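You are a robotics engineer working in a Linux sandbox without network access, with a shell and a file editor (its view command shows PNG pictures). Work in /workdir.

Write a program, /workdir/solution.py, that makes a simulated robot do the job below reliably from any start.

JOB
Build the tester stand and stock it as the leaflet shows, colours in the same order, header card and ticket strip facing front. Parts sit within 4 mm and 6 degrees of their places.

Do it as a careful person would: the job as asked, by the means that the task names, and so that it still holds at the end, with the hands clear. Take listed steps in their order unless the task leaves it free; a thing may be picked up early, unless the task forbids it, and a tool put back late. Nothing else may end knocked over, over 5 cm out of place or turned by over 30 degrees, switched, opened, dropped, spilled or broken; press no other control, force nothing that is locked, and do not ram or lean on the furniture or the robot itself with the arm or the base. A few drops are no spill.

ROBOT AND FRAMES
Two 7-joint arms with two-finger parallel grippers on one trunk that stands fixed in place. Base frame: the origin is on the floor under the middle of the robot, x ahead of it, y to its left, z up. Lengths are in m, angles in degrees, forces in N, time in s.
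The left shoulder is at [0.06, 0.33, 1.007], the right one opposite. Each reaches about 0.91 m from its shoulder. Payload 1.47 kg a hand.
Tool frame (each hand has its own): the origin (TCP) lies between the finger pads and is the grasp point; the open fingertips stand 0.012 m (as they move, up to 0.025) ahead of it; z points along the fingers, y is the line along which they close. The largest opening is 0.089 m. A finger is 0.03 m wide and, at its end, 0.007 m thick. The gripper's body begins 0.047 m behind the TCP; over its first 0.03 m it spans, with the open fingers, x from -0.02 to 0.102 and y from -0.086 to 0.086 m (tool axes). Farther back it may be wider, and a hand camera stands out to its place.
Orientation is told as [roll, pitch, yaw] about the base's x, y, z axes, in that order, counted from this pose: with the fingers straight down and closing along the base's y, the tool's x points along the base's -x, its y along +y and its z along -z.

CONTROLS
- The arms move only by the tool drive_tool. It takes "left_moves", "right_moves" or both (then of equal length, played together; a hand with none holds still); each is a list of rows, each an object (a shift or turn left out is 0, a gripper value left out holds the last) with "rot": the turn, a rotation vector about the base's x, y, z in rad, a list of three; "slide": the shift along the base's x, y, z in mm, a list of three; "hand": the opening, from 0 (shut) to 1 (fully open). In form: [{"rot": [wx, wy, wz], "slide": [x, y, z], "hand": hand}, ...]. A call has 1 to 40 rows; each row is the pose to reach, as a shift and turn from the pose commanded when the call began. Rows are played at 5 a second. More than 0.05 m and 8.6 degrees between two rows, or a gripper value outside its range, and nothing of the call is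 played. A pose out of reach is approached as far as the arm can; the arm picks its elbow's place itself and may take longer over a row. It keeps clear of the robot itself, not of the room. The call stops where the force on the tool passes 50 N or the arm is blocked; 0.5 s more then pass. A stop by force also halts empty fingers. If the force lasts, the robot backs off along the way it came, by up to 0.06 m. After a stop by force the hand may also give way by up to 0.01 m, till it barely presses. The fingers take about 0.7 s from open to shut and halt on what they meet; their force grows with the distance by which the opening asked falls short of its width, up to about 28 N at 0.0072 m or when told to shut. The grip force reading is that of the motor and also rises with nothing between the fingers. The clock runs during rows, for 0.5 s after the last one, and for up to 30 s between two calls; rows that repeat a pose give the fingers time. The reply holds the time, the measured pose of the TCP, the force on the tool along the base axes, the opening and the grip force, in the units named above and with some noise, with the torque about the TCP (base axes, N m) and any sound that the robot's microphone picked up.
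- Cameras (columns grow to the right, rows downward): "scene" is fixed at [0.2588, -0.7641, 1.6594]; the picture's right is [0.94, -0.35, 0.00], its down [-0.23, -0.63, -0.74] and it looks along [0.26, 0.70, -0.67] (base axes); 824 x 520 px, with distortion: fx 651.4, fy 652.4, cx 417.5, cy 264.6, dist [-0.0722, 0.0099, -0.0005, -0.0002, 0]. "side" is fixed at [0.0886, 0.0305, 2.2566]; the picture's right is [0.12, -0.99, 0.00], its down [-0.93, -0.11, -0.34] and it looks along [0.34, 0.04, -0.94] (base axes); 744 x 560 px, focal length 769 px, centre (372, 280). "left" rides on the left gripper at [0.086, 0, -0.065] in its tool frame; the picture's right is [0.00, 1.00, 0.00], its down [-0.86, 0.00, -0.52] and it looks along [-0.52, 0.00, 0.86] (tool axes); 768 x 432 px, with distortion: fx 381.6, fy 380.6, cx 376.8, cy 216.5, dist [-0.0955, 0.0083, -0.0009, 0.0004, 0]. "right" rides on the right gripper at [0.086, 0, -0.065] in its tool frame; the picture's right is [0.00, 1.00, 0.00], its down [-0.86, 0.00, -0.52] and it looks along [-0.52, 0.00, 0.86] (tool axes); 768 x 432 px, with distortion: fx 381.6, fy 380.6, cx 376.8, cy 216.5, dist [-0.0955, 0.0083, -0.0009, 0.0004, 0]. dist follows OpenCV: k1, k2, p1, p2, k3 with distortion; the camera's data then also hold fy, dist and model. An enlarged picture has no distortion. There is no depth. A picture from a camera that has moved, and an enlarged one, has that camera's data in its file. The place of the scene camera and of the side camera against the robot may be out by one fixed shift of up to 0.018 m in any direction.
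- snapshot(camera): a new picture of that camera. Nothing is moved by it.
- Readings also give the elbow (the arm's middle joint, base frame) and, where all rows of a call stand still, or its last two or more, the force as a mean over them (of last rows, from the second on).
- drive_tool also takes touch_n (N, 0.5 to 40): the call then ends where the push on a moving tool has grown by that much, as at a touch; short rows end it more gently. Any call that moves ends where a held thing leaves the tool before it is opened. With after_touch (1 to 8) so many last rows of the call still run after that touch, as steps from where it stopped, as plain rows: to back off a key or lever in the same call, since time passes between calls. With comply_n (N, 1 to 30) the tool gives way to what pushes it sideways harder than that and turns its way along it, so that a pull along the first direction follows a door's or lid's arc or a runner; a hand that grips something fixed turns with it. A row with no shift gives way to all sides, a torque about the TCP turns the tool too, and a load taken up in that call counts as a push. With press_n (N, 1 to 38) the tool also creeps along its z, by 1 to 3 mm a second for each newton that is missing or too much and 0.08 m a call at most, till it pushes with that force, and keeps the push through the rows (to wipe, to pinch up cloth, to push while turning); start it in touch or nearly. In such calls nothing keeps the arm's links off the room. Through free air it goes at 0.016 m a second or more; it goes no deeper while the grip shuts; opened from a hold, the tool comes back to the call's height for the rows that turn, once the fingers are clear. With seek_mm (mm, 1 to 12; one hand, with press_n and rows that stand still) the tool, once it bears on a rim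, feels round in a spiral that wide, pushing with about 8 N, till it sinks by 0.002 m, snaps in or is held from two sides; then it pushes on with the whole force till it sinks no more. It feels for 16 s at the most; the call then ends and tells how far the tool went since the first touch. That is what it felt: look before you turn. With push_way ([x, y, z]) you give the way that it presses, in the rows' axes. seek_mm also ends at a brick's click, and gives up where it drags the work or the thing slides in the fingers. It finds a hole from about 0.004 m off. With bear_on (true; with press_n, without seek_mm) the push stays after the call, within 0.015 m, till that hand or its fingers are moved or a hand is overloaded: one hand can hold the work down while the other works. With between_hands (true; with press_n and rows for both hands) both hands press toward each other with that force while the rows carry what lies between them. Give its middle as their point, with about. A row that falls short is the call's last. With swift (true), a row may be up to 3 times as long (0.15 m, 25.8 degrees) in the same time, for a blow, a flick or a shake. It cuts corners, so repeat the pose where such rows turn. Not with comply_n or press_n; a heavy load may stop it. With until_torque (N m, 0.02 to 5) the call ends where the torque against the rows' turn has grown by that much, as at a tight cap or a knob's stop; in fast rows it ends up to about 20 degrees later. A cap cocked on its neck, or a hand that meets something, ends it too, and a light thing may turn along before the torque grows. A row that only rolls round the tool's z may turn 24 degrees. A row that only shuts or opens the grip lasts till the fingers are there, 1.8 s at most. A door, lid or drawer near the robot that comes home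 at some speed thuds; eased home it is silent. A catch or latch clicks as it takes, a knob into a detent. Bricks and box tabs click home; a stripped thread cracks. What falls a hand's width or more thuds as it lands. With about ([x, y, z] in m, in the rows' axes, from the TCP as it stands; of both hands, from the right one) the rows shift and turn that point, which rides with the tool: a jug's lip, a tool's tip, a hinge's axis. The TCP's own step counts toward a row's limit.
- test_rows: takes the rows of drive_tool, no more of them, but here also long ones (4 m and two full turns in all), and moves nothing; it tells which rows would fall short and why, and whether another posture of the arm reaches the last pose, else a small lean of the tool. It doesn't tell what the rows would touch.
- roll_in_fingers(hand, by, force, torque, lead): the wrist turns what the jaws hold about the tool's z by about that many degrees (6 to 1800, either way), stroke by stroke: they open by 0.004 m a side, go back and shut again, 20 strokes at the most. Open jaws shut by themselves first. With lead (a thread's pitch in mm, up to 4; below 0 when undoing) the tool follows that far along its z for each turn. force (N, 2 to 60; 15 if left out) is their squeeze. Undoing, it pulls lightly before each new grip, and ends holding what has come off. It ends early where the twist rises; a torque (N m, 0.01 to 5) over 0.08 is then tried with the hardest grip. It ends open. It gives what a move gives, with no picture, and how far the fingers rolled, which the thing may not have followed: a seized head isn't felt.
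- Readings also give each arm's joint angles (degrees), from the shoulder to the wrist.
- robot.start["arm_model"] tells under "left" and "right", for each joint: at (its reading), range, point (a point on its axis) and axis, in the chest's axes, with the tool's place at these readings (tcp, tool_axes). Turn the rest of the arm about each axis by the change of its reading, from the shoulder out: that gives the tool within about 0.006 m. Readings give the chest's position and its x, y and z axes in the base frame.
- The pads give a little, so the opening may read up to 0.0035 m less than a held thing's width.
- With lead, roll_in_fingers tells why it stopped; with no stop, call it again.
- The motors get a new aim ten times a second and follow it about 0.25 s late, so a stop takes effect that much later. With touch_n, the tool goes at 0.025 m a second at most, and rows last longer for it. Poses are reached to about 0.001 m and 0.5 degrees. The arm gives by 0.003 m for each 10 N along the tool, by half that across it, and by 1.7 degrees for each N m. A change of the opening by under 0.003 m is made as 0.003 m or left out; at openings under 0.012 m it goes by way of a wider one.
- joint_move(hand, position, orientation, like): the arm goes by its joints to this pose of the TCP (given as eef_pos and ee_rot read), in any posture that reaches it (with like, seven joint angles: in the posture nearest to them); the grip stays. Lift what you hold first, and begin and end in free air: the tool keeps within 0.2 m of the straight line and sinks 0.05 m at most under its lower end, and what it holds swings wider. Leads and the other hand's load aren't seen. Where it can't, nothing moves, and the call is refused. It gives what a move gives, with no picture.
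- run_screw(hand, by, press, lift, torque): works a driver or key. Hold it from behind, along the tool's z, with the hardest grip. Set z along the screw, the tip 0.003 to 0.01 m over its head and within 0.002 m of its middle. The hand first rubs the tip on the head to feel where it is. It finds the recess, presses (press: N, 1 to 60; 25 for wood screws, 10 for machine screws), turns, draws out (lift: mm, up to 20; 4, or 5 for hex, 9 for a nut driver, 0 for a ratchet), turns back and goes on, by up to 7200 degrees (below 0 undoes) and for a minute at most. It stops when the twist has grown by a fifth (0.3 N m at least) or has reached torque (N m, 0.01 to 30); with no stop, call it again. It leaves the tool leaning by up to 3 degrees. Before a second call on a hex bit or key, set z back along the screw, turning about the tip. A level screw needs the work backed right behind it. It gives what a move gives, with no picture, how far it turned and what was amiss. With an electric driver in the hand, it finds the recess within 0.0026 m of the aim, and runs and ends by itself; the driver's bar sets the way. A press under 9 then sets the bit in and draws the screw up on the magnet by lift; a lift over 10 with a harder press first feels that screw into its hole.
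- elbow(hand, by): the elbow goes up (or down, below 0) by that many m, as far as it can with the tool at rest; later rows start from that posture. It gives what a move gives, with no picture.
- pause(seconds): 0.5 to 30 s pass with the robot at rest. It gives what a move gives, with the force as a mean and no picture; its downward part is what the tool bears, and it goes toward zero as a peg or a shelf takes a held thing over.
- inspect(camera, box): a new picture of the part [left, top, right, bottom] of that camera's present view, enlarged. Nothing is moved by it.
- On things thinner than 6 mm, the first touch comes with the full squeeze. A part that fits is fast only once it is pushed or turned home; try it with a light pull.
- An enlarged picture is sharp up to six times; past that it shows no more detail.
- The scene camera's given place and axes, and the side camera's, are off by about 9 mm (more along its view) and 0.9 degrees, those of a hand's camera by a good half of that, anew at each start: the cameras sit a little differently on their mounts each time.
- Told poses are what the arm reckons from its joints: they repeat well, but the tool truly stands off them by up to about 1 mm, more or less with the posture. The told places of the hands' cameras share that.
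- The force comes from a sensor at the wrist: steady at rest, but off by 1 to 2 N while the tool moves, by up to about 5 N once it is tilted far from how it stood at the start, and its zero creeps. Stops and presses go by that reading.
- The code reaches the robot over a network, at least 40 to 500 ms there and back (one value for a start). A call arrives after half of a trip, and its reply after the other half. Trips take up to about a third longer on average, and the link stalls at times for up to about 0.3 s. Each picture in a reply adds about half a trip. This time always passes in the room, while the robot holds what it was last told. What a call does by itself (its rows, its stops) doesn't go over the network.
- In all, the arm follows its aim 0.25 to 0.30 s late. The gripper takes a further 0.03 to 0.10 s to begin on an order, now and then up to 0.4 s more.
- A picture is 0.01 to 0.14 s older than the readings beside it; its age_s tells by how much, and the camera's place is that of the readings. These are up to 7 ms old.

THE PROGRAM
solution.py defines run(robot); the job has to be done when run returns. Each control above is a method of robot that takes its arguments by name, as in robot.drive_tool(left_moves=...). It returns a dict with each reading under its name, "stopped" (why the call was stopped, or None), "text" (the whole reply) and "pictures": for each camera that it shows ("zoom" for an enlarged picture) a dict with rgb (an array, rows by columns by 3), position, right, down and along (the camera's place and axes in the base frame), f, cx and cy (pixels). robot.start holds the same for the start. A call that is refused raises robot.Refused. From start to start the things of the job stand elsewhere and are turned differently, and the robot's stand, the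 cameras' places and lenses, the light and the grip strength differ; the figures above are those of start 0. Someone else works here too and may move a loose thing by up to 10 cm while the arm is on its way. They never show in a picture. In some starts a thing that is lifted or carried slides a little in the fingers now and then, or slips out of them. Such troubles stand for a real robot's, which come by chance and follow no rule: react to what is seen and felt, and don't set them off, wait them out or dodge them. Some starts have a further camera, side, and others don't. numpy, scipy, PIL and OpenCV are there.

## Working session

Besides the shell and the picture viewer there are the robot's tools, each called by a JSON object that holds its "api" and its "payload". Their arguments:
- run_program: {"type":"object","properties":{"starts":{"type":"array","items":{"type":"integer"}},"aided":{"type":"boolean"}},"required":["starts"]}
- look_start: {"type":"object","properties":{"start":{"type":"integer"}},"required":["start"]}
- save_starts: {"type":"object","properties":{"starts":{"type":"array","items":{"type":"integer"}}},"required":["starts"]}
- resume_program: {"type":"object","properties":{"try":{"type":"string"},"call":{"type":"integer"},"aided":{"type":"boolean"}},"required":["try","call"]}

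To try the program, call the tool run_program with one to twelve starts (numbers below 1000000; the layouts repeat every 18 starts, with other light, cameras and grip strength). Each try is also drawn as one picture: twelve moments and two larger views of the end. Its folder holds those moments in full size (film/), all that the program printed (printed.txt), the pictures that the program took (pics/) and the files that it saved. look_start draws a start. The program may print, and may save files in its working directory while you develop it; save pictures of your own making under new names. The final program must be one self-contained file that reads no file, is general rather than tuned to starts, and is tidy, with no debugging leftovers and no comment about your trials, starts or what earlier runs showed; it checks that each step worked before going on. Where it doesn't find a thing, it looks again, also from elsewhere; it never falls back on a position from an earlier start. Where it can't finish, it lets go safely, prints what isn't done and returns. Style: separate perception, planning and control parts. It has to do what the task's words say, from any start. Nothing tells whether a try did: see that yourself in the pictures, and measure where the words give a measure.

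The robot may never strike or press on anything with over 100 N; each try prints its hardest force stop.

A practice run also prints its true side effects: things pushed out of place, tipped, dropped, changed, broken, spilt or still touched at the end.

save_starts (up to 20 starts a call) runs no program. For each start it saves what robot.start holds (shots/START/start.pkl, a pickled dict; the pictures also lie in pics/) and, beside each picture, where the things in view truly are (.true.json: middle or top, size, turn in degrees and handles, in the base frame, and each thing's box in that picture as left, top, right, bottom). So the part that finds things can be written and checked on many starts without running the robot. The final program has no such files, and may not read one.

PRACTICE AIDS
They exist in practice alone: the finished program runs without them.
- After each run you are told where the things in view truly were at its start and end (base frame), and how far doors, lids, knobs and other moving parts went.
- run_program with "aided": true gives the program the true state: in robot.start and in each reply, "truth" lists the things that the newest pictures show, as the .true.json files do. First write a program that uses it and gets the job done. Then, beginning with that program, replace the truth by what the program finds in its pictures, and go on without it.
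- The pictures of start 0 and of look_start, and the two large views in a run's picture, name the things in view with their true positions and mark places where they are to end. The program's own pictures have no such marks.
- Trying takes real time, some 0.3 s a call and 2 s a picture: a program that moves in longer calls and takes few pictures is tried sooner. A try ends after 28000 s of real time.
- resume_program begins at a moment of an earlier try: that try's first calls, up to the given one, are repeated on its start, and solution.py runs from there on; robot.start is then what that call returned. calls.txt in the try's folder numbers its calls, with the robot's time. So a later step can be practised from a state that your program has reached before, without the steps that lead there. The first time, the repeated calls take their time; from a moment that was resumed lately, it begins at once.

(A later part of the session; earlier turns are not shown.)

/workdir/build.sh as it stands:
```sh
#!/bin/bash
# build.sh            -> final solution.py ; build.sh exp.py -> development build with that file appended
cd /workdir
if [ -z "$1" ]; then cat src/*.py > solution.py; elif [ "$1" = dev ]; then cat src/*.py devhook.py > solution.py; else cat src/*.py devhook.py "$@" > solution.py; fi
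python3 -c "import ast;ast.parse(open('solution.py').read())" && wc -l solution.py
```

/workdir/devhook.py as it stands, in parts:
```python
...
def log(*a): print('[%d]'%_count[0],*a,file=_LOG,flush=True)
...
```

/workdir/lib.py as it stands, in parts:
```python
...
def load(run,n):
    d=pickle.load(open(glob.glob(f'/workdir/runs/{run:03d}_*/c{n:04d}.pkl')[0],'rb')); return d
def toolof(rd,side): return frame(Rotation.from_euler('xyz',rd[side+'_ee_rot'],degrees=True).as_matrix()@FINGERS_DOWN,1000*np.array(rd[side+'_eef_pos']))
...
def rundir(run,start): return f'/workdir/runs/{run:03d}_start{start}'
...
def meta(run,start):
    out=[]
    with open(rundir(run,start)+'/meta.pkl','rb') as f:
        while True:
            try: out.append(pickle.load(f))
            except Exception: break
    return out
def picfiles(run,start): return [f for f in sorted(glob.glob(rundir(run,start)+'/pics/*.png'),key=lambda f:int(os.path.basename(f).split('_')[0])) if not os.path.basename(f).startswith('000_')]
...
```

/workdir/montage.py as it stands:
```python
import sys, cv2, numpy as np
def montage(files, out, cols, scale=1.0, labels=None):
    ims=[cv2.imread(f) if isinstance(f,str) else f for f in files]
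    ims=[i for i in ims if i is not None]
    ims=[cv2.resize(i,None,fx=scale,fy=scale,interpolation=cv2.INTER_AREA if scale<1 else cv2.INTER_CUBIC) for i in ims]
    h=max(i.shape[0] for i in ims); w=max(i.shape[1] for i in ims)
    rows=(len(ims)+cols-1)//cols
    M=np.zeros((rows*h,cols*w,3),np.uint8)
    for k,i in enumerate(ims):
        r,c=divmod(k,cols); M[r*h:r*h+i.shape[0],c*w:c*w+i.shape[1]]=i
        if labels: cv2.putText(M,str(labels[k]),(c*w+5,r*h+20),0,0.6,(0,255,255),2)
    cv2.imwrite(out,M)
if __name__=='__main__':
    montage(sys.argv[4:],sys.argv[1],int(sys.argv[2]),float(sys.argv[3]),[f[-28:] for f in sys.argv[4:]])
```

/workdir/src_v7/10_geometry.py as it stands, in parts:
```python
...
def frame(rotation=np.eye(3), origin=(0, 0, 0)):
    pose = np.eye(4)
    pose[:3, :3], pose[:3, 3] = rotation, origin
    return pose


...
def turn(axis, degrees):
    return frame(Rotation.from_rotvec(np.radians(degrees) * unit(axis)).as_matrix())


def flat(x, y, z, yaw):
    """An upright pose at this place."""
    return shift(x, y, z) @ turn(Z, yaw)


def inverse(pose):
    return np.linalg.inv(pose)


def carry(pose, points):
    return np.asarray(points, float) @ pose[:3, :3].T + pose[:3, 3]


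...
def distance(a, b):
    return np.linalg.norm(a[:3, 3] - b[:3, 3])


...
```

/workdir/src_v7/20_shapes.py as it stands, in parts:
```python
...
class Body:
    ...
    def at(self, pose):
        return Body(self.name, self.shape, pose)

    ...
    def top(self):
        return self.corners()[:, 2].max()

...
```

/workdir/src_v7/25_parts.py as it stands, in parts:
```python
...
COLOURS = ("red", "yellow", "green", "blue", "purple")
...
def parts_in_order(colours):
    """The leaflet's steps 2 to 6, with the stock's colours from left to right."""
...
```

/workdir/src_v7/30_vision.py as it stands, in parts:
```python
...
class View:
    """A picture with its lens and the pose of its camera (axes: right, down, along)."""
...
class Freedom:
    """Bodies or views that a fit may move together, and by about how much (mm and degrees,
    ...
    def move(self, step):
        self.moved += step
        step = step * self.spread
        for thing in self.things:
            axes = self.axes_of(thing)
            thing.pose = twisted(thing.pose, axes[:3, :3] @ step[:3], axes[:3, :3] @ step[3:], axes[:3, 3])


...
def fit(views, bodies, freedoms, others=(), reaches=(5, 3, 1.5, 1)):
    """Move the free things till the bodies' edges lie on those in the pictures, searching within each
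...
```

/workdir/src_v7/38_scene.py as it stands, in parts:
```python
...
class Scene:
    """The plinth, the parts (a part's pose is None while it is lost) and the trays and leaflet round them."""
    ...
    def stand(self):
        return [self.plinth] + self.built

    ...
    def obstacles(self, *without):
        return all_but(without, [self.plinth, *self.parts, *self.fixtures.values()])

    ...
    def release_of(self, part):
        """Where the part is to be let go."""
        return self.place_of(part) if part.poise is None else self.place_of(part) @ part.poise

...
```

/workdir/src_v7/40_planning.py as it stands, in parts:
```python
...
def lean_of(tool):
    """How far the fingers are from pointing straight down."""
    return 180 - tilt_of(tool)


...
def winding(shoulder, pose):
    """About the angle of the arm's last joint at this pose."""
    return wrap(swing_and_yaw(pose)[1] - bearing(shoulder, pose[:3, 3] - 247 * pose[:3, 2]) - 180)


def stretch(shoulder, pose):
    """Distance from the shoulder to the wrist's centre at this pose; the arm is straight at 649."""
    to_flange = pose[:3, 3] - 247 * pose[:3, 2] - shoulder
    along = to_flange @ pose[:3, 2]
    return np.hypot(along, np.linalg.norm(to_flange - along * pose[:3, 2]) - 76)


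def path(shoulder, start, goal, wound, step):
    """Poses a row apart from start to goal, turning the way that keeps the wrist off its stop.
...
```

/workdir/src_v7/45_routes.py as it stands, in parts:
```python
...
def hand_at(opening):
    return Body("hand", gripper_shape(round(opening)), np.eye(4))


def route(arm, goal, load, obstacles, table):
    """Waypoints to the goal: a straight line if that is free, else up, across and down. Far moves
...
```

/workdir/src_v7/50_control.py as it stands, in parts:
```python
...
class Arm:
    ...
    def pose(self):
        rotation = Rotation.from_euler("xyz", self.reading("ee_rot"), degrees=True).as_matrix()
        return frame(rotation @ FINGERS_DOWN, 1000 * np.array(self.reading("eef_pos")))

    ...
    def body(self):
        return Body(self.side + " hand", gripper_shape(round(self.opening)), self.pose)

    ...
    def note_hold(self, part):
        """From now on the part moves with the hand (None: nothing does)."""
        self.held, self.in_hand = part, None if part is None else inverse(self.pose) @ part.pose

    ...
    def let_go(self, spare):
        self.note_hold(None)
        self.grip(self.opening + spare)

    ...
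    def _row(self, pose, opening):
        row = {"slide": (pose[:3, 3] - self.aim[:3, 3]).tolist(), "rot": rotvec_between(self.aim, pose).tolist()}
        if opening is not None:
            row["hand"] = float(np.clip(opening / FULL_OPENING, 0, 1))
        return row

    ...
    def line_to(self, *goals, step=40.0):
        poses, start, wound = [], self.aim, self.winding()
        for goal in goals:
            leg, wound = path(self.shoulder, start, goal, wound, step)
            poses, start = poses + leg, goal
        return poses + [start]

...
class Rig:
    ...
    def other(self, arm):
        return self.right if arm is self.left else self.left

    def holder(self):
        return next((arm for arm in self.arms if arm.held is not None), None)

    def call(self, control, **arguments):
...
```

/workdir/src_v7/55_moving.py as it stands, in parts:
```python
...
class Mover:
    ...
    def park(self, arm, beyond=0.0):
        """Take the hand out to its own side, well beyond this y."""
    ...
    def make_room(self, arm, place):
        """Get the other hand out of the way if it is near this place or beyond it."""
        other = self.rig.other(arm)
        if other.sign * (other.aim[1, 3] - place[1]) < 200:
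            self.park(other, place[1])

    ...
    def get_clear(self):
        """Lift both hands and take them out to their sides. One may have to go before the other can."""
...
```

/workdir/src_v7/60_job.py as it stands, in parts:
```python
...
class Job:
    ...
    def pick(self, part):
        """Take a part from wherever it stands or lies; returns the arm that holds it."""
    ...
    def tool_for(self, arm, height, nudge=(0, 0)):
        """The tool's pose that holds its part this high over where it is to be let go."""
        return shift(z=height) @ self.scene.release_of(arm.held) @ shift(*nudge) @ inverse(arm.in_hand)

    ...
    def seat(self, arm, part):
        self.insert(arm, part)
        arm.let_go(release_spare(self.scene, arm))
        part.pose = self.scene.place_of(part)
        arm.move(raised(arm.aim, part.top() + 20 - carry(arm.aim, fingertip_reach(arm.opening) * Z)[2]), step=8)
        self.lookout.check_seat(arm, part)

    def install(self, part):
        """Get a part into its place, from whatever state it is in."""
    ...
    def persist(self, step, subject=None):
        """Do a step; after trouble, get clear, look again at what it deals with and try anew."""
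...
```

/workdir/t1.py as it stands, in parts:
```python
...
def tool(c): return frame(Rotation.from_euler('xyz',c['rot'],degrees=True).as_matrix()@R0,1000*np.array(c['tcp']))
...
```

```bash
cd /workdir && cat > t61.py <<'E'
from lib import *
import json
d='runs/037_start633948/'
calls=[l.split() for l in open(d+'calls.txt')]
pics=picfiles(37,633948); pc=[c for c in calls if c[3] in('snapshot','inspect')]
sc=Scene(); sc.parts=parts_in_order(COLOURS); sc.plinth.pose=flat(401,90,740,-90.5)
for p,c in zip(pics,pc):
    if not 205<float(c[1])<360: continue
    j=json.load(open(p[:-4]+'.json')); j['rgb']=cv2.imread(p)[...,::-1]
    if np.linalg.norm(np.array(j['position'][:2])-(0.4,0.09))>0.42: continue
    v=View(j); riser=sc.parts[0].at(sc.plinth.pose@sc.parts[0].seat)
    sh=fit([v],[sc.plinth,riser],[Freedom([v],6,1)],(),(12,7,4,2,1))
    res=[]
    for s in sc.parts[1:3]:
        r=[]
        for lean in (-5.7,-3,0,3,5.7):
            b=s.at(sc.plinth.pose@s.seat@turn(Y,lean))
            sh2=fit([v],[b],[Freedom([b],0.7,0.7)],[sc.plinth,riser],(2,1)); r.append('%.2f'%sh2[b.name])
        res.append(s.name[0]+' '+' '.join(r))
    print(c[0],c[1],os.path.basename(p)[:-4].ljust(10),'%.2f'%sh['plinth'],' | '.join(res))
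E
python3 t61.py; awk '$2>205 && $2<362' runs/037_start633948/calls.txt | sed 's/ s drive_tool//; s/ s snapshot/S/; s/ s inspect/Z/' | tr '\n' ';'
```

```text
87 215.3 112_left   0.79 r 0.01 0.14 0.30 0.08 0.05 | l 0.00 0.00 0.00 0.00 0.00
91 220.4 116_left   0.68 r 0.02 0.28 0.51 0.05 0.01 | l 0.00 0.00 0.00 0.00 0.00
100 234.2 126_left   0.71 r 0.05 0.02 0.88 0.33 0.01 | l 0.00 0.00 0.00 0.00 0.00
112 258.4 140_left   0.59 r 0.12 0.51 0.74 0.89 0.51 | l 0.13 0.24 0.21 0.00 0.03
113 258.9 141_zoom   0.93 r 0.09 0.48 0.62 0.57 0.34 | l 0.00 0.00 0.00 0.00 0.00
116 266.6 145_left   0.61 r 0.03 0.00 0.15 0.18 0.16 | l 0.05 0.19 0.74 0.07 0.01
117 266.9 146_zoom   0.82 r 0.08 0.36 0.65 0.40 0.30 | l 0.34 0.43 0.41 0.40 0.22
122 276.0 151_left   0.58 r 0.01 0.09 0.20 0.33 0.49 | l 0.05 0.16 0.58 0.05 0.08
123 276.4 152_zoom   0.65 r 0.07 0.51 0.61 0.41 0.35 | l 0.86 0.87 0.85 0.85 0.79
134 297.1 164_left   0.24 r 0.07 0.06 0.06 0.05 0.04 | l 0.00 0.00 0.00 0.00 0.00
135 297.6 166_zoom   0.69 r 0.73 0.80 0.57 0.48 0.21 | l 0.64 0.76 0.73 0.74 0.63
138 303.8 169_left   0.47 r 0.03 0.05 0.00 0.00 0.00 | l 0.00 0.00 0.00 0.00 0.00
139 304.3 170_zoom   0.42 r 0.56 0.50 0.54 0.17 0.15 | l 0.31 0.31 0.29 0.34 0.33
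144 310.6 175_left   0.47 r 0.04 0.06 0.06 0.06 0.05 | l 0.00 0.00 0.00 0.00 0.00
145 311.1 176_zoom   0.35 r 0.19 0.25 0.52 0.60 0.30 | l 0.32 0.31 0.29 0.33 0.33
151 320.1 183_left   0.62 r 0.06 0.09 0.08 0.08 0.09 | l 0.00 0.00 0.00 0.00 0.03
152 320.5 184_zoom   0.59 r 0.12 0.19 0.54 0.60 0.52 | l 0.34 0.39 0.50 0.47 0.46
164 344.5 197_left   0.33 r 0.06 0.06 0.06 0.11 0.05 | l 0.00 0.00 0.00 0.00 0.00
165 344.9 198_zoom   0.24 r 0.03 0.05 0.20 0.40 0.07 | l 0.03 0.05 0.12 0.73 0.66
168 350.0 202_left   0.35 r 0.05 0.05 0.05 0.05 0.07 | l 0.00 0.00 0.00 0.00 0.00
169 350.4 203_zoom   0.25 r 0.02 0.04 0.17 0.04 0.05 | l 0.03 0.06 0.05 0.46 0.46
174 358.3 208_left   0.33 r 0.16 0.24 0.36 0.41 0.32 | l 0.00 0.00 0.00 0.00 0.00
175 358.7 209_zoom   0.25 r 0.05 0.06 0.25 0.08 0.04 | l 0.02 0.06 0.07 0.48 0.42
85 210.8;86 214.9;87 215.3S;88 215.7Z;89 217.7;90 220.1;91 220.4S;92 220.9Z;93 222.3;94 223.8;95 225.2;96 226.6;97 229.5;98 230.7;99 233.9;100 234.2S;101 234.7Z;102 239.3;103 242.6;104 242.9S;105 244.4;106 248.3;107 250.1;108 250.4S;109 251.9;110 254.0;111 258.1;112 258.4S;113 258.9Z;114 260.8;115 266.2;116 266.6S;117 266.9Z;118 268.4;119 271.2;120 272.5;121 275.7;122 276.0S;123 276.4Z;124 278.3;125 282.2;126 282.5S;127 284.0;128 286.1;129 288.2;130 288.5S;131 290.5;132 292.5;133 296.8;134 297.1S;135 297.6Z;136 299.7;137 303.5;138 303.8S;139 304.3Z;140 306.1;141 307.6;142 309.1;143 310.3;144 310.6S;145 311.1Z;146 312.5;147 313.8;148 316.6;149 317.9;150 319.7;151 320.1S;152 320.5Z;153 322.6;154 326.4;155 329.5;156 329.8S;157 331.3;158 333.6;159 335.4;160 335.7S;161 337.9;162 339.9;163 344.1;164 344.5S;165 344.9Z;166 347.1;167 349.7;168 350.0S;169 350.4Z;170 351.9;171 354.7;172 356.0;173 358.0;174 358.3S;175 358.7Z;
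```

```bash
cd /workdir && python3 - <<'E'
import cv2,numpy as np
from montage import montage
d='runs/037_start633948/pics/'
N=['152_zoom','166_zoom','170_zoom','176_zoom','184_zoom','169_left']
ims=[cv2.imread(d+n+'.png') for n in N]
ims=[cv2.resize(i,None,fx=min(430/i.shape[0],640/i.shape[1]),fy=min(430/i.shape[0],640/i.shape[1]),interpolation=cv2.INTER_AREA) for i in ims]
montage(ims,'view/a.png',3,1.0,[int(n[:3]) for n in N])
E
```

```text
(no output)
```

View /workdir/view/a.png

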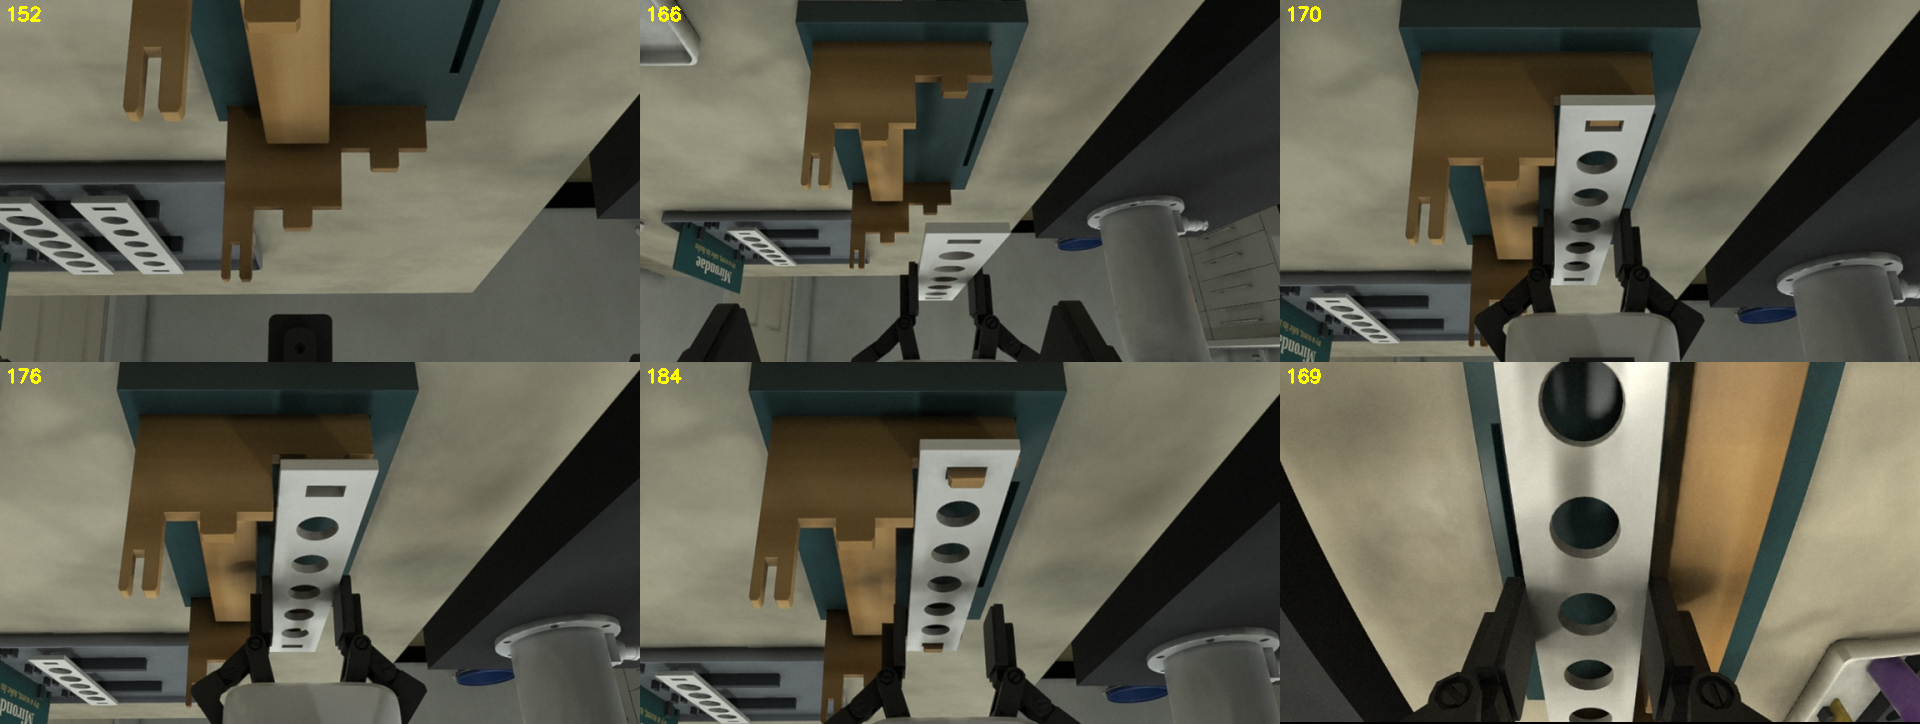

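```bash
cd /workdir && awk '$2>1040' runs/037_start633948/calls.txt | sed 's/ s drive_tool//; s/ s snapshot/S/; s/ s inspect/Z/' | tr '\n' ';'; python3 - <<'E'
import glob,json,os
d='runs/037_start633948/'
calls=[l.split() for l in open(d+'calls.txt')]
pics=sorted(glob.glob(d+'pics/*.png'),key=lambda f:int(os.path.basename(f).split('_')[0]))
pics=[p for p in pics if not os.path.basename(p).startswith('000')]
pc=[c for c in calls if c[3] in('snapshot','inspect')]
print()
for p,c in zip(pics,pc):
    j=json.load(open(p[:-4]+'.json'))
    if 1080<float(c[1]): print(c[0],c[1],os.path.basename(p)[:-4],[round(x,2) for x in j['position']],end=' | ')
E
```

```text
559 1041.2;560 1042.5;561 1044.2;562 1049.1;563 1051.5;564 1054.0;565 1058.2;566 1064.0;567 1064.3S;568 1068.6;569 1069.0S;570 1073.3;571 1073.6S;572 1081.2;573 1085.0;574 1090.0;575 1090.2S;576 1090.7Z;577 1093.0;578 1098.8;579 1099.1S;580 1099.5Z;581 1100.3S;582 1100.8Z;583 1103.2;584 1105.3;585 1106.7;586 1107.0S;587 1107.4Z;588 1109.2;589 1110.3;590 1111.8;591 1113.4;592 1114.8;593 1115.0S;594 1115.5Z;595 1118.0;596 1119.2;597 1120.7;598 1122.2;599 1123.8;600 1125.1;601 1125.4S;602 1126.0Z;603 1126.7S;604 1127.2Z;605 1129.6;606 1130.8;607 1132.3;608 1134.3;609 1135.8;610 1136.1S;611 1136.6Z;612 1139.1;613 1140.3;614 1141.9;615 1143.1;616 1143.5S;617 1143.9Z;618 1144.7S;619 1145.2Z;620 1147.6;621 1148.8;622 1150.2;623 1155.1;624 1157.7;625 1160.3;626 1164.4;627 1170.2;628 1170.5S;629 1175.0;630 1175.3S;631 1179.6;632 1179.9S;633 1187.4;634 1190.7;635 1193.9;636 1199.8;637 1200.0S;638 1204.4;639 1204.7S;640 1209.1;641 1209.4S;642 1217.0;643 1220.4;644 1223.7;645 1229.5;646 1229.9S;647 1234.2;648 1234.5S;649 1238.8;650 1239.1S;651 1246.6;652 1249.8;653 1253.2;654 1255.6;655 1260.0;656 1265.5;657 1265.8S;658 1270.3;659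 1270.7S;660 1275.0;661 1275.3S;662 1282.0;663 1282.2Z;664 1287.2;665 1287.5S;666 1288.9;667 1290.8;668 1293.0;669 1293.3S;670 1295.0;671 1297.4;672 1299.9;673 1302.3;674 1306.8;675 1312.3;676 1312.6S;677 1317.0;678 1317.2S;679 1321.6;680 1321.9S;681 1329.7;682 1330.0Z;683 1334.9;684 1335.2S;685 1336.6;686 1338.4;687 1340.5;688 1340.8S;689 1342.4;690 1348.3;691 1351.1;692 1352.4;693 1353.6;694 1357.4;695 1358.7;696 1359.9;697 1362.3;698 1366.8;699 1368.0;700 1370.4;701 1372.8;702 1377.5;
575 1090.2 629_right [0.33, 0.18, 1.0] | 576 1090.7 630_zoom [0.34, 0.42, 0.92] | 579 1099.1 633_right [0.32, 0.18, 0.87] | 580 1099.5 634_zoom [0.34, 0.42, 0.92] | 581 1100.3 635_right [0.32, 0.18, 0.87] | 582 1100.8 636_zoom [0.34, 0.42, 0.92] | 586 1107.0 640_right [0.32, 0.18, 0.87] | 587 1107.4 641_zoom [0.34, 0.42, 0.92] | 593 1115.0 648_right [0.32, 0.17, 0.87] | 594 1115.5 649_zoom [0.34, 0.42, 0.92] | 601 1125.4 656_right [0.32, 0.17, 0.87] | 602 1126.0 657_zoom [0.34, 0.42, 0.92] | 603 1126.7 658_right [0.32, 0.17, 0.87] | 604 1127.2 659_zoom [0.34, 0.42, 0.92] | 610 1136.1 665_right [0.33, 0.17, 0.87] | 611 1136.6 666_zoom [0.34, 0.42, 0.92] | 616 1143.5 671_right [0.32, 0.17, 0.87] | 617 1143.9 672_zoom [0.34, 0.42, 0.92] | 618 1144.7 673_right [0.32, 0.17, 0.87] | 619 1145.2 674_zoom [0.34, 0.42, 0.92] | 628 1170.5 684_left [0.28, 0.02, 1.07] | 630 1175.3 686_left [0.52, 0.02, 1.07] | 632 1179.9 688_left [0.4, 0.23, 1.07] | 637 1200.0 693_left [0.28, 0.02, 1.07] | 639 1204.7 695_left [0.52, 0.02, 1.07] | 641 1209.4 697_left [0.4, 0.23, 1.07] | 646 1229.9 702_left [0.28, 0.02, 1.07] | 648 1234.5 705_left [0.52, 0.02, 1.07] | 650 1239.1 707_left [0.4, 0.23, 1.07] | 657 1265.8 714_right [0.35, -0.48, 1.07] | 659 1270.7 716_right [0.59, -0.38, 1.07] | 661 1275.3 718_right [0.38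, -0.26, 1.07] | 663 1282.2 720_zoom [0.67, -0.39, 0.95] | 665 1287.5 722_right [0.47, -0.35, 0.87] | 669 1293.3 726_right [0.47, -0.35, 0.83] | 676 1312.6 734_right [0.36, -0.49, 1.07] | 678 1317.2 736_right [0.6, -0.43, 1.07] | 680 1321.9 738_right [0.43, -0.26, 1.07] | 682 1330.0 740_zoom [0.65, -0.39, 0.95] | 684 1335.2 742_right [0.47, -0.26, 0.87] | 688 1340.8 746_right [0.46, -0.26, 0.83] | 
```

```bash
cd /workdir && python3 - <<'E'
import cv2,numpy as np
from montage import montage
d='runs/037_start633948/pics/'
N=['630_zoom','674_zoom','673_right','720_zoom','726_right','746_right']
ims=[cv2.imread(d+n+'.png') for n in N]
ims=[cv2.resize(i,None,fx=min(400/i.shape[0],600/i.shape[1]),fy=min(400/i.shape[0],600/i.shape[1]),interpolation=cv2.INTER_AREA) for i in ims]
montage(ims,'view/a.png',3,1.0,[int(n[:3]) for n in N])
E
```

```text
(no output)
```

View /workdir/view/a.png

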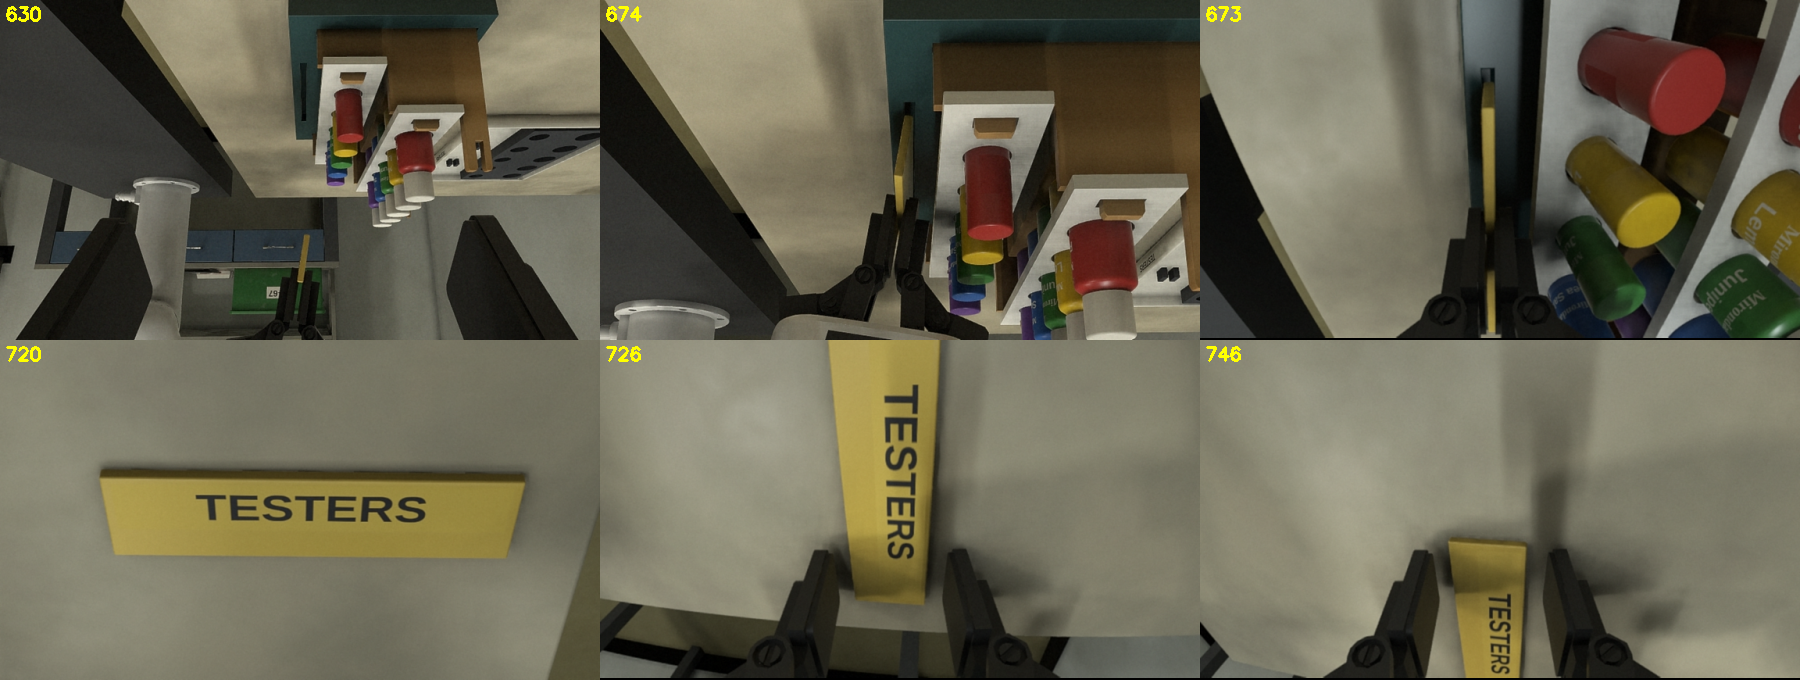

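```bash
cd /workdir && cat > t62.py <<'E'
from lib import *
import json
d='runs/037_start633948/pics/'
R=np.array([[0,1,0],[-0.86,0,-0.52],[-0.52,0,0.86]]).T
cam=frame(Rotation.from_matrix(R).as_matrix(),np.array([86,0,-65.]))
for n in ['629_right','633_right','673_right','722_right','726_right','742_right','746_right']:
    j=json.load(open(d+n+'.json')); j['rgb']=cv2.imread(d+n+'.png')[...,::-1]
    v=View(j); tool=v.told@inverse(cam)
    print(n,'tcp',tool[:3,3].round(1),'tip46',carry(tool,23.1*Z).round(1),'lean %.1f'%lean_of(tool),'stretch %.0f'%stretch(np.array([60,-330,1007.]),tool),'wind %.0f'%winding(np.array([60,-330,1007.]),tool))
E
python3 t62.py; grep -h "calibrated" runs/038_start633948/log.txt | tail -1; grep -h -A12 "PICK ticket" runs/026_start70/log.txt | cut -c1-200 | tail -32
```

```text
629_right tcp [334.   90.5 939.9] tip46 [337.7  90.4 917. ] lean 9.1 stretch 442 wind 28
633_right tcp [333.   90.6 808.4] tip46 [336.6  90.4 785.6] lean 9.0 stretch 410 wind 28
673_right tcp [332.1  89.3 807.6] tip46 [335.8  89.7 784.8] lean 9.3 stretch 402 wind 29
722_right tcp [ 465.7 -434.3  806.3] tip46 [ 463.2 -434.1  783.4] lean 6.2 stretch 374 wind 103
726_right tcp [ 463.4 -435.3  766.4] tip46 [ 461.1 -435.1  743.4] lean 5.9 stretch 366 wind 103
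742_right tcp [ 455.5 -347.3  806.7] tip46 [ 452.1 -346.9  783.8] lean 8.3 stretch 360 wind 91
746_right tcp [ 451.6 -347.8  767.3] tip46 [ 448.5 -347.5  744.4] lean 7.7 stretch 350 wind 91
[35] calibrated ['[3.8 4.0 0.0|-0.1 -0.4 0.4]', '[1.9 1.9 -6.2|0.2 0.0 0.5]'] table 740.09
[394] PICK ticket strip [ 574.9 -175.5  743.7] t 749.0
[397]   confirm ticket strip True m1.09 [-0.2 2.6 -0.1|3.9 0.0 -0.2] T[0.5 -0.3 -0.4] t0
[397]   ink ticket strip (np.True_, np.float64(0.1926784783741532), np.float64(0.6602222785665991))
[400]   confirm ticket strip True m1.09 [0.0 -0.4 -0.0|0.0 -0.0 0.1] T[0.1 -0.3 -0.4] t0
[404]   confirm ticket strip True m1.00 [3.4 -0.4 0.0|-0.5 -0.0 0.0] T[-0.2 -3.6 -0.4] t0
[406] SEAT ticket strip right w3.9 hand [-3.1 0.0 42.6|-0.0 180.0 0.0]
[407]    >> heard: thud | stopped in row 10 (right hand): the held thing left the tool; the commanded pose is now the measured one
[407] !! TROUBLE the ticket strip slipped out of the fingers
[407] RECOVER ticket strip 1
[410]   revise [418.  -2. 770.]
[416]   stand True [-0.4 -1.0 0.0|0.0 0.0 0.0] T[-0.9 -0.4 -0.1] t0
[416]   seek ticket strip ['0.60', '1.14'] [472. -78. 752.] tilt 85 yaw 81 T[-1.1 -0.7 0.4] t88
[416]   revise [472. -78. 752.]
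--
[423] PICK ticket strip [488.  -79.8 750.8] t 821.5
[426]   confirm ticket strip True m1.03 [1.6 0.3 -0.4|-0.5 -0.3 1.5] T[-0.2 0.9 0.0] t88
[426]   ink ticket strip (np.True_, np.float64(0.0), 0.5)
[428]   confirm ticket strip True m1.19 [0.7 -0.1 0.3|0.3 -0.4 -0.7] T[-0.6 0.4 -0.2] t88
[431]   touch right short by [0.12 0.18 1.64] [0.7, -0.1, -0.4]
[432]   confirm ticket strip True m1.17 [-0.8 -0.3 -0.2|0.2 0.1 -0.5] T[-0.3 1.2 -0.4] t88
[433]   clasp w32.0 [2.4, -1.0, 1.1] T[0.4 1.1 -0.5] t88
[434] HAND_OVER right ticket strip w32.0
[440]   in air dh [0.6 0.4 0.1|-0.0 0.0 -0.1] T[0.6 -0.2 0.0] t48 lean 45 [-93.0, -28.8, 154.1, 101.3, 76.4, 27.7, -174.8] [-88.4, -15.7, 48.0, 130.1, 41.6, 96.9, -54.3]
[446]   handed w3.9 [-0.6, 0.2, 0.7]
[446] SEAT ticket strip left w3.9 hand [0.1 0.0 42.4|0.0 179.9 -0.0]
[451]   gauge* ticket strip off [1.9 -1.2 150.4|8.4 0.2 0.1] share 0.80/0.94 dh [2.5 -0.3 0.6|-0.2 0.0 -0.0] ds 1.2 T[-0.9 -1.8 1.1] t9 w3.9
[455]   gauge ticket strip off [1.4 0.8 11.8|9.1 -0.1 0.2] share 0.85/0.59 dh [0.9 0.2 -3.1|0.2 -0.1 -0.0] ds 0.6 T[-0.5 -2.3 0.5] t9 w3.9
```

```bash
cd /workdir && cat > t63.py <<'E'
from lib import *
import re
for run,start in [(19,3),(21,7),(23,46),(23,49),(26,70),(28,100),(28,93),(29,93),(29,97),(30,115),(31,125),(38,633948)]:
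    try: M=meta(run,start)
    except Exception as e: print(run,start,'no meta'); continue
    L=open(rundir(run,start)+'/log.txt').read().split('\n')
    for i,l in enumerate(L):
        m=re.match(r'\[(\d+)\] !! TROUBLE the (.*) slipped',l)
        if not m: continue
        n=int(m[1]); name=m[2]; rec=[r for r in M if r['n']==n][0]; st=rec['state']; side=[s for s in st['held'] if st['held'][s]][0]
        tool=toolof(rec['readings'],side); foot=(tool@st['in_hand'][side])[:3,3]
        after=[x for x in L[i:i+14] if 'seek '+name in x]
        print(run,start,name,'fell at',foot.round(),'plinth',st['poses']['plinth'][:3,3].round(),'->',after[-1].split(']',2)[-1][:70] if after else None)
E
python3 t63.py; cat src/35_search.py
```

```text
19 3 low shelf fell at [590. 346. 788.] plinth [400.  40. 741.] ->  [590. 347. 765.] tilt 0 yaw -89 T[1.2 0.7 1.7] t0
21 7 yellow bottle fell at [641. -83. 859.] plinth [400.  59. 741.] ->  [ 709. -124.  803.] tilt 0 yaw -69 T[-0.0 0.5 2.2] t0
23 46 ticket strip fell at [ 606. -304.  891.] plinth [430. -39. 741.] ->  [ 623. -332.  758.] tilt 104 yaw 68 T[-0.5 -1.0 1.1] t99
23 49 high shelf fell at [622. 408. 891.] plinth [399.  89. 740.] ->  [660. 452. 763.] tilt 0 yaw 90 T[-0.2 -0.2 0.3] t0
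26 70 ticket strip fell at [420.  -2. 893.] plinth [400.  89. 740.] ->  [472. -78. 752.] tilt 85 yaw 81 T[-1.1 -0.7 0.4] t88
28 100 purple bottle fell at [ 746. -324.  772.] plinth [430. -43. 740.] ->  [ 745. -324.  789.] tilt 0 yaw 48 
28 93 ticket strip fell at [ 575. -222.  770.] plinth [401.  42. 740.] ->  [ 574. -221.  756.] tilt 0 yaw 90 T[-1.6 1.8 -4.3] t7
28 93 ticket strip fell at [426. -53. 892.] plinth [401.  42. 740.] ->  [ 479. -122.  742.] tilt 87 yaw 36 T[0.2 1.0 0.3] t90
29 93 purple bottle fell at [ 634. -180.  855.] plinth [400.  42. 740.] ->  [ 700. -175.  772.] tilt 89 yaw 123 
29 93 ticket strip fell at [ 575. -227.  770.] plinth [402.  41. 740.] ->  [ 578. -223.  756.] tilt 0 yaw 90 T[0.7 1.5 -4.0] t0
29 97 right side fell at [706. 398. 859.] plinth [400.  59. 740.] ->  [741. 409. 802.] tilt 27 yaw 179 T[0.8 -0.7 0.6] t27
30 115 high shelf fell at [643. 332. 891.] plinth [399.  60. 740.] ->  [659. 354. 763.] tilt 0 yaw 86 T[-0.5 -0.8 0.5] t0
31 125 blue bottle fell at [ 630. -198.  866.] plinth [429. -38. 741.] ->  [ 624. -209.  764.] tilt 80 yaw 175 T[0.8 0.8 0.4] t80
31 125 blue bottle fell at [ 380. -296.  878.] plinth [429. -38. 741.] ->  [ 513. -278.  753.] tilt 88 yaw -124 T[0.9 0.5 0.3] t90
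31 125 yellow bottle fell at [ 401. -215.  888.] plinth [430. -38. 741.] ->  [ 359. -194.  754.] tilt 91 yaw -59 T[0.8 0.0 0.9] t90
38 633948 low shelf fell at [517. 344. 878.] plinth [400.  90. 740.] ->  [525. 405. 755.] tilt 4 yaw 96 T[0.1 0.5 0.2] t4
# ======================================================================================
# Perception: finding parts by their colours
# ======================================================================================

UPRIGHT = (np.eye(4),)


class Search:
    """Looks for shapes in some views. Known bodies may hide them, and account for their own colours."""

    def __init__(self, views, known=()):
        self.views, self.known = list(views), list(known)
        self.random = np.random.default_rng(1)
        self._maps = {}

    def explain(self, body):
        self.known.append(body)
        self._maps.clear()

    def _open_depth(self, view, colour):
        """At each pixel, up to what distance a new thing of this colour would show."""
        if (view, colour) not in self._maps:
            struck = [body for body in self.known if any(alike(colour, other) for other in body.shape.colours)]
            self._maps[view, colour] = view.depth_map(self.known, struck)
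        return self._maps[view, colour]

    def _lookup(self, view, colour, poses, points):
        """At each of the points under each of the poses: whether it is in plain view, and has the colour."""
        points = points @ poses[:, :3, :3].transpose(0, 2, 1) + poses[:, None, :3, 3]
        pixels = view.project(points)
        spot = np.clip(np.rint(pixels).astype(int), 0, view.size - 1)
        column, row = spot[..., 0], spot[..., 1]
        in_front = np.linalg.norm(points - view.eye, axis=-1) < self._open_depth(view, colour)[row, column] + 6
        return in_front & view.within(pixels), view.mask(colour)[row, column]

    def assess(self, shape, poses, views=None):
        """For each of these poses: how well the shape's colours fill its outline and end there (up to 1),
        and how many full views of it the pictures add up to."""
        total, coverage = 0.0, 0.0
        for view in views or self.views:
            eye = np.einsum("nji,nj->ni", poses[:, :3, :3], view.eye - poses[:, :3, 3])
            sight = unit(eye - shape.middle)
            hits, seen, area = 0.0, 1e-6, 1e-6
            for colour, skin in shape.skin.items():
                facing = np.maximum(sight @ skin[:, 1].T, 0)
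                clear, found = self._lookup(view, colour, poses, skin[:, 0])
                hits, seen = hits + (facing * clear * found).sum(1), seen + (facing * clear).sum(1)
                area = area + facing.sum(1)
            clear, found = self._lookup(view, shape.colour, poses, shape.halo[:, 0])
            outline = clear * ((sight @ shape.halo[:, 1].T) * (sight @ shape.halo[:, 2].T) < 0)
            spill = (outline * found).sum(1) / (outline.sum(1) + 1)
            total, coverage = total + (hits / seen - 0.8 * spill) * seen / area, coverage + seen / area
        return total / (coverage + 0.25), coverage

    def likeness(self, shape, poses, views=None):
        return self.assess(shape, poses, views)[0]

    def coverage(self, body):
        return self.assess(body.shape, body.pose[None])[1][0]

    def _guesses(self, view, shape, stances, levels, count):
        """Poses that put some point of the shape on some pixel of its colour."""
        rows, columns = np.nonzero((view.mask(shape.colour) > 0.6) & (self._open_depth(view, shape.colour) > 0))
        if len(rows) < 12:
            return np.zeros((0, 4, 4))
        pick = self.random.integers(len(rows), size=count)
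        poses = np.array(stances)[self.random.integers(len(stances), size=count)]
        poses = turned(self.random.uniform(0, 360, (count, 1)) * Z) @ poses
        poses[:, 2, 3] += self.random.uniform(*levels, count) - lowest(shape, poses)
        skin = shape.skin[shape.colour][:, 0]
        points = skin[self.random.integers(len(skin), size=count)]
        points = np.einsum("nij,nj->ni", poses[:, :3, :3], points) + poses[:, :3, 3]
        poses[:, :3, 3] += view.on_level(np.c_[columns[pick], rows[pick]], points[:, 2:]) - points
        return poses

    def _vary(self, shape, poses, spread, levels, wobble):
        """Random neighbours of these poses; a third of them are far along the shape's length."""
        count, length = len(poses), shape.sizes.max()
        aside, lengthwise = 4 + length / 30, poses[::3, :3, shape.sizes.argmax()] * (1, 1, 0)
        steps = self.random.normal(0, spread, (count, 6)) * (aside, aside, 2 + wobble / 4, wobble, wobble, 10)
        steps[::3] *= 0.2
        steps[::3, :3] += self.random.normal(0, length / 6, (count, 1))[::3] * lengthwise
        varied = turned(steps[:, 3:]) @ poses
        varied[:, :3, 3] = middles(shape, poses) + steps[:, :3] - varied[:, :3, :3] @ shape.middle
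        rest = lowest(shape, varied)
        varied[:, 2, 3] += np.clip(rest, *levels) - rest
        return varied

    def leaders(self, shape, poses, count, apart):
        """The likeliest few poses that lie some way apart."""
        poses = poses[np.argsort(-self.likeness(shape, poses))]
        long_axes, places = poses[:, :3, shape.sizes.argmax()], middles(shape, poses)
        chosen = [0]
        for k in range(1, len(poses)):
            if len(chosen) == count:
                break
            differs = (np.linalg.norm(places[chosen] - places[k], axis=1)
                       + 30 * np.linalg.norm(long_axes[chosen] - long_axes[k], axis=1))
            if differs.min() > apart:
                chosen.append(k)
        return poses[chosen]

    def candidates(self, shape, stances, levels, area, wobble):
        """A few likely poses. Stances are ways of resting, levels the lowest and highest surface that
        the shape may rest on, area the least and greatest x, y of its middle, wobble (degrees) lets it tip."""
        leaders = []
        for view in self.views:
            poses = self._guesses(view, shape, stances, levels, 2000 + 40 * int(levels[1] - levels[0]))
            places = middles(shape, poses)[:, :2]
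            poses = poses[((places > area[0]) & (places < area[1])).all(1)]
            leaders.append(poses[np.argsort(-self.likeness(shape, poses, [view]))[:50]])
        poses = np.concatenate(leaders)
        if not len(poses):
            return []
        rounds = (1.0, 50, 9), (0.7, 30, 12), (0.5, 16, 21), (0.3, 10, 30), (0.2, 6, 30), (0.1, 4, 30)
        for spread, keep, brood in sorted(rounds * (2 if wobble else 1), reverse=True):
            poses = self.leaders(shape, poses, keep, 14)
            poses = np.concatenate([poses, self._vary(shape, np.repeat(poses, brood, 0), spread, levels, wobble)])
        return list(self.leaders(shape, poses, 3, 14))

    def polish(self, part, poses, slide, rotate, reaches, enough=np.inf):
        """Fit the part's edges from each of these poses. Returns the best pose and its merit,
        which counts both colours and edges."""
        best, best_merit = None, -np.inf
        for pose in poses:
            if best_merit < min(enough, self.likeness(part.shape, pose[None])[0] + 0.7):
                body = part.at(pose)
                freedom = Freedom([body], slide, rotate, anchor=shift(*body.middle()))
                share = fit(self.views, [body], [freedom], self.known, reaches)[body.name]
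                merit = self.likeness(part.shape, body.pose[None])[0] + 0.5 * share
                if merit > best_merit:
                    best, best_merit = body.pose, merit
        return best, best_merit

    def find(self, part, stances, levels, area, wobble=0.0):
        """The part's likeliest pose and its merit."""
        poses = self.candidates(part.shape, stances, levels, area, wobble)
        flips = [np.eye(4)] if part.shape.barrels else half_turns(part.shape, stances is not UPRIGHT)
        poses, tipping = [pose @ flip for pose in poses for flip in flips], 0.5 + wobble / 2
        return self.polish(part, poses, (4, 4, 3), (tipping, tipping, 4), (7, 4, 2))


def turned(rotvecs):
    """Poses for an array of rotation vectors in degrees."""
    poses = np.tile(np.eye(4), (len(rotvecs), 1, 1))
    poses[:, :3, :3] = Rotation.from_rotvec(np.radians(rotvecs)).as_matrix()
    return poses


def middles(shape, poses):
    return poses[:, :3, :3] @ shape.middle + poses[:, :3, 3]


def lowest(shape, poses):
    return poses[:, 2, 3] + (poses[:, 2, :3] @ shape.corners.T).min(1)


def half_turns(shape, any_way_up):
    """The turns about a shape's middle that leave its bounding box as it is."""
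    axes = (0 * Z, Z, X, Y) if any_way_up else (0 * Z, Z)
    return [twisted(np.eye(4), 0, np.pi * axis, shape.middle) for axis in axes]
```

```bash
cd /workdir && cat > exp4.py <<'E'

# experiment: let round parts fall somewhere on their way, at two speeds, and note where they end
def _where(job,part):
    key=part.name.replace(' bottle',' tester').replace(' balm',' lip')
    for cam in ('scene','side','right','left'):
        try: job.rig.call('snapshot',camera=cam)
        except Trouble: continue
        c=[t for t in _truth.get('now',[]) if key in t['name']]
        if c: return 1000*np.array(c[0]['centre']),c[0]['tilt']
    return None,None
def _build(self):
    scene=self.scene; rng=np.random.default_rng(int(abs(self.rig.readings['left_eef_pos'][0]*1e4+self.rig.readings['right_eef_pos'][1]*1e5)))
    self.persist(self.lookout.survey); self.persist(self.feel_level, scene.plinth); self.persist(self.bring_plinth, scene.plinth)
    for part in scene.parts[:5]:
        self.persist(lambda:self.install(part),part)
        if part.name=='riser': self.persist(self.draw_tray)
    for k,part in enumerate(scene.parts[5:15]):
        try:
            if k in (0,2): self.install(part); continue
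            arm=self.pick(part)
            above=max(b.top() for b in scene.stand())-scene.release_of(part)[2,3]
            goal=self.tool_for(arm,above+25)
            self.mover.make_room(arm,goal[:3,3])
            way=route(arm,goal,[hand_at(arm.opening),part.at(arm.in_hand)],scene.obstacles(part)+[self.rig.other(arm).body()],scene.table)
            arm.move(way[0]) if len(way)>1 else None
            step=(40,14)[(k+int(rng.integers(2)))%2]
            poses=arm.line_to(*way[len(way)>1:],step=step)[:-1][:38]
            row=int(rng.uniform(0.1,1.0)*len(poses)); at=(poses[row]@arm.in_hand)[:3,3]
            speed=5*distance(poses[row],poses[row-1]) if row else 0
            rows=[arm._row(p,arm.opening+12 if i>=row else None) for i,p in enumerate((poses+poses[-1:]*3)[:row+4])]
            arm.note_hold(None); self.rig.call('drive_tool',**{arm.side+'_moves':rows}); arm.aim=arm.pose
            part.pose=None; self.mover.park(arm)
            place,tilt=_where(self,part)
            log('DROP',part.name.ljust(13),'step',step,'v %.0f'%speed,'at',(at-scene.plinth.pose[:3,3]).round(),'->',None if place is None else '%s d %.0f tilt %s'%(place.round(),np.linalg.norm((place-at)[:2]),tilt))
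        except Trouble:
            try: self.mover.get_clear()
            except Trouble: pass
            if self.rig.holder(): self.rig.holder().let_go(14)
Job.build=_build
E
./build.sh exp4.py
```

```text
2645 solution.py
```

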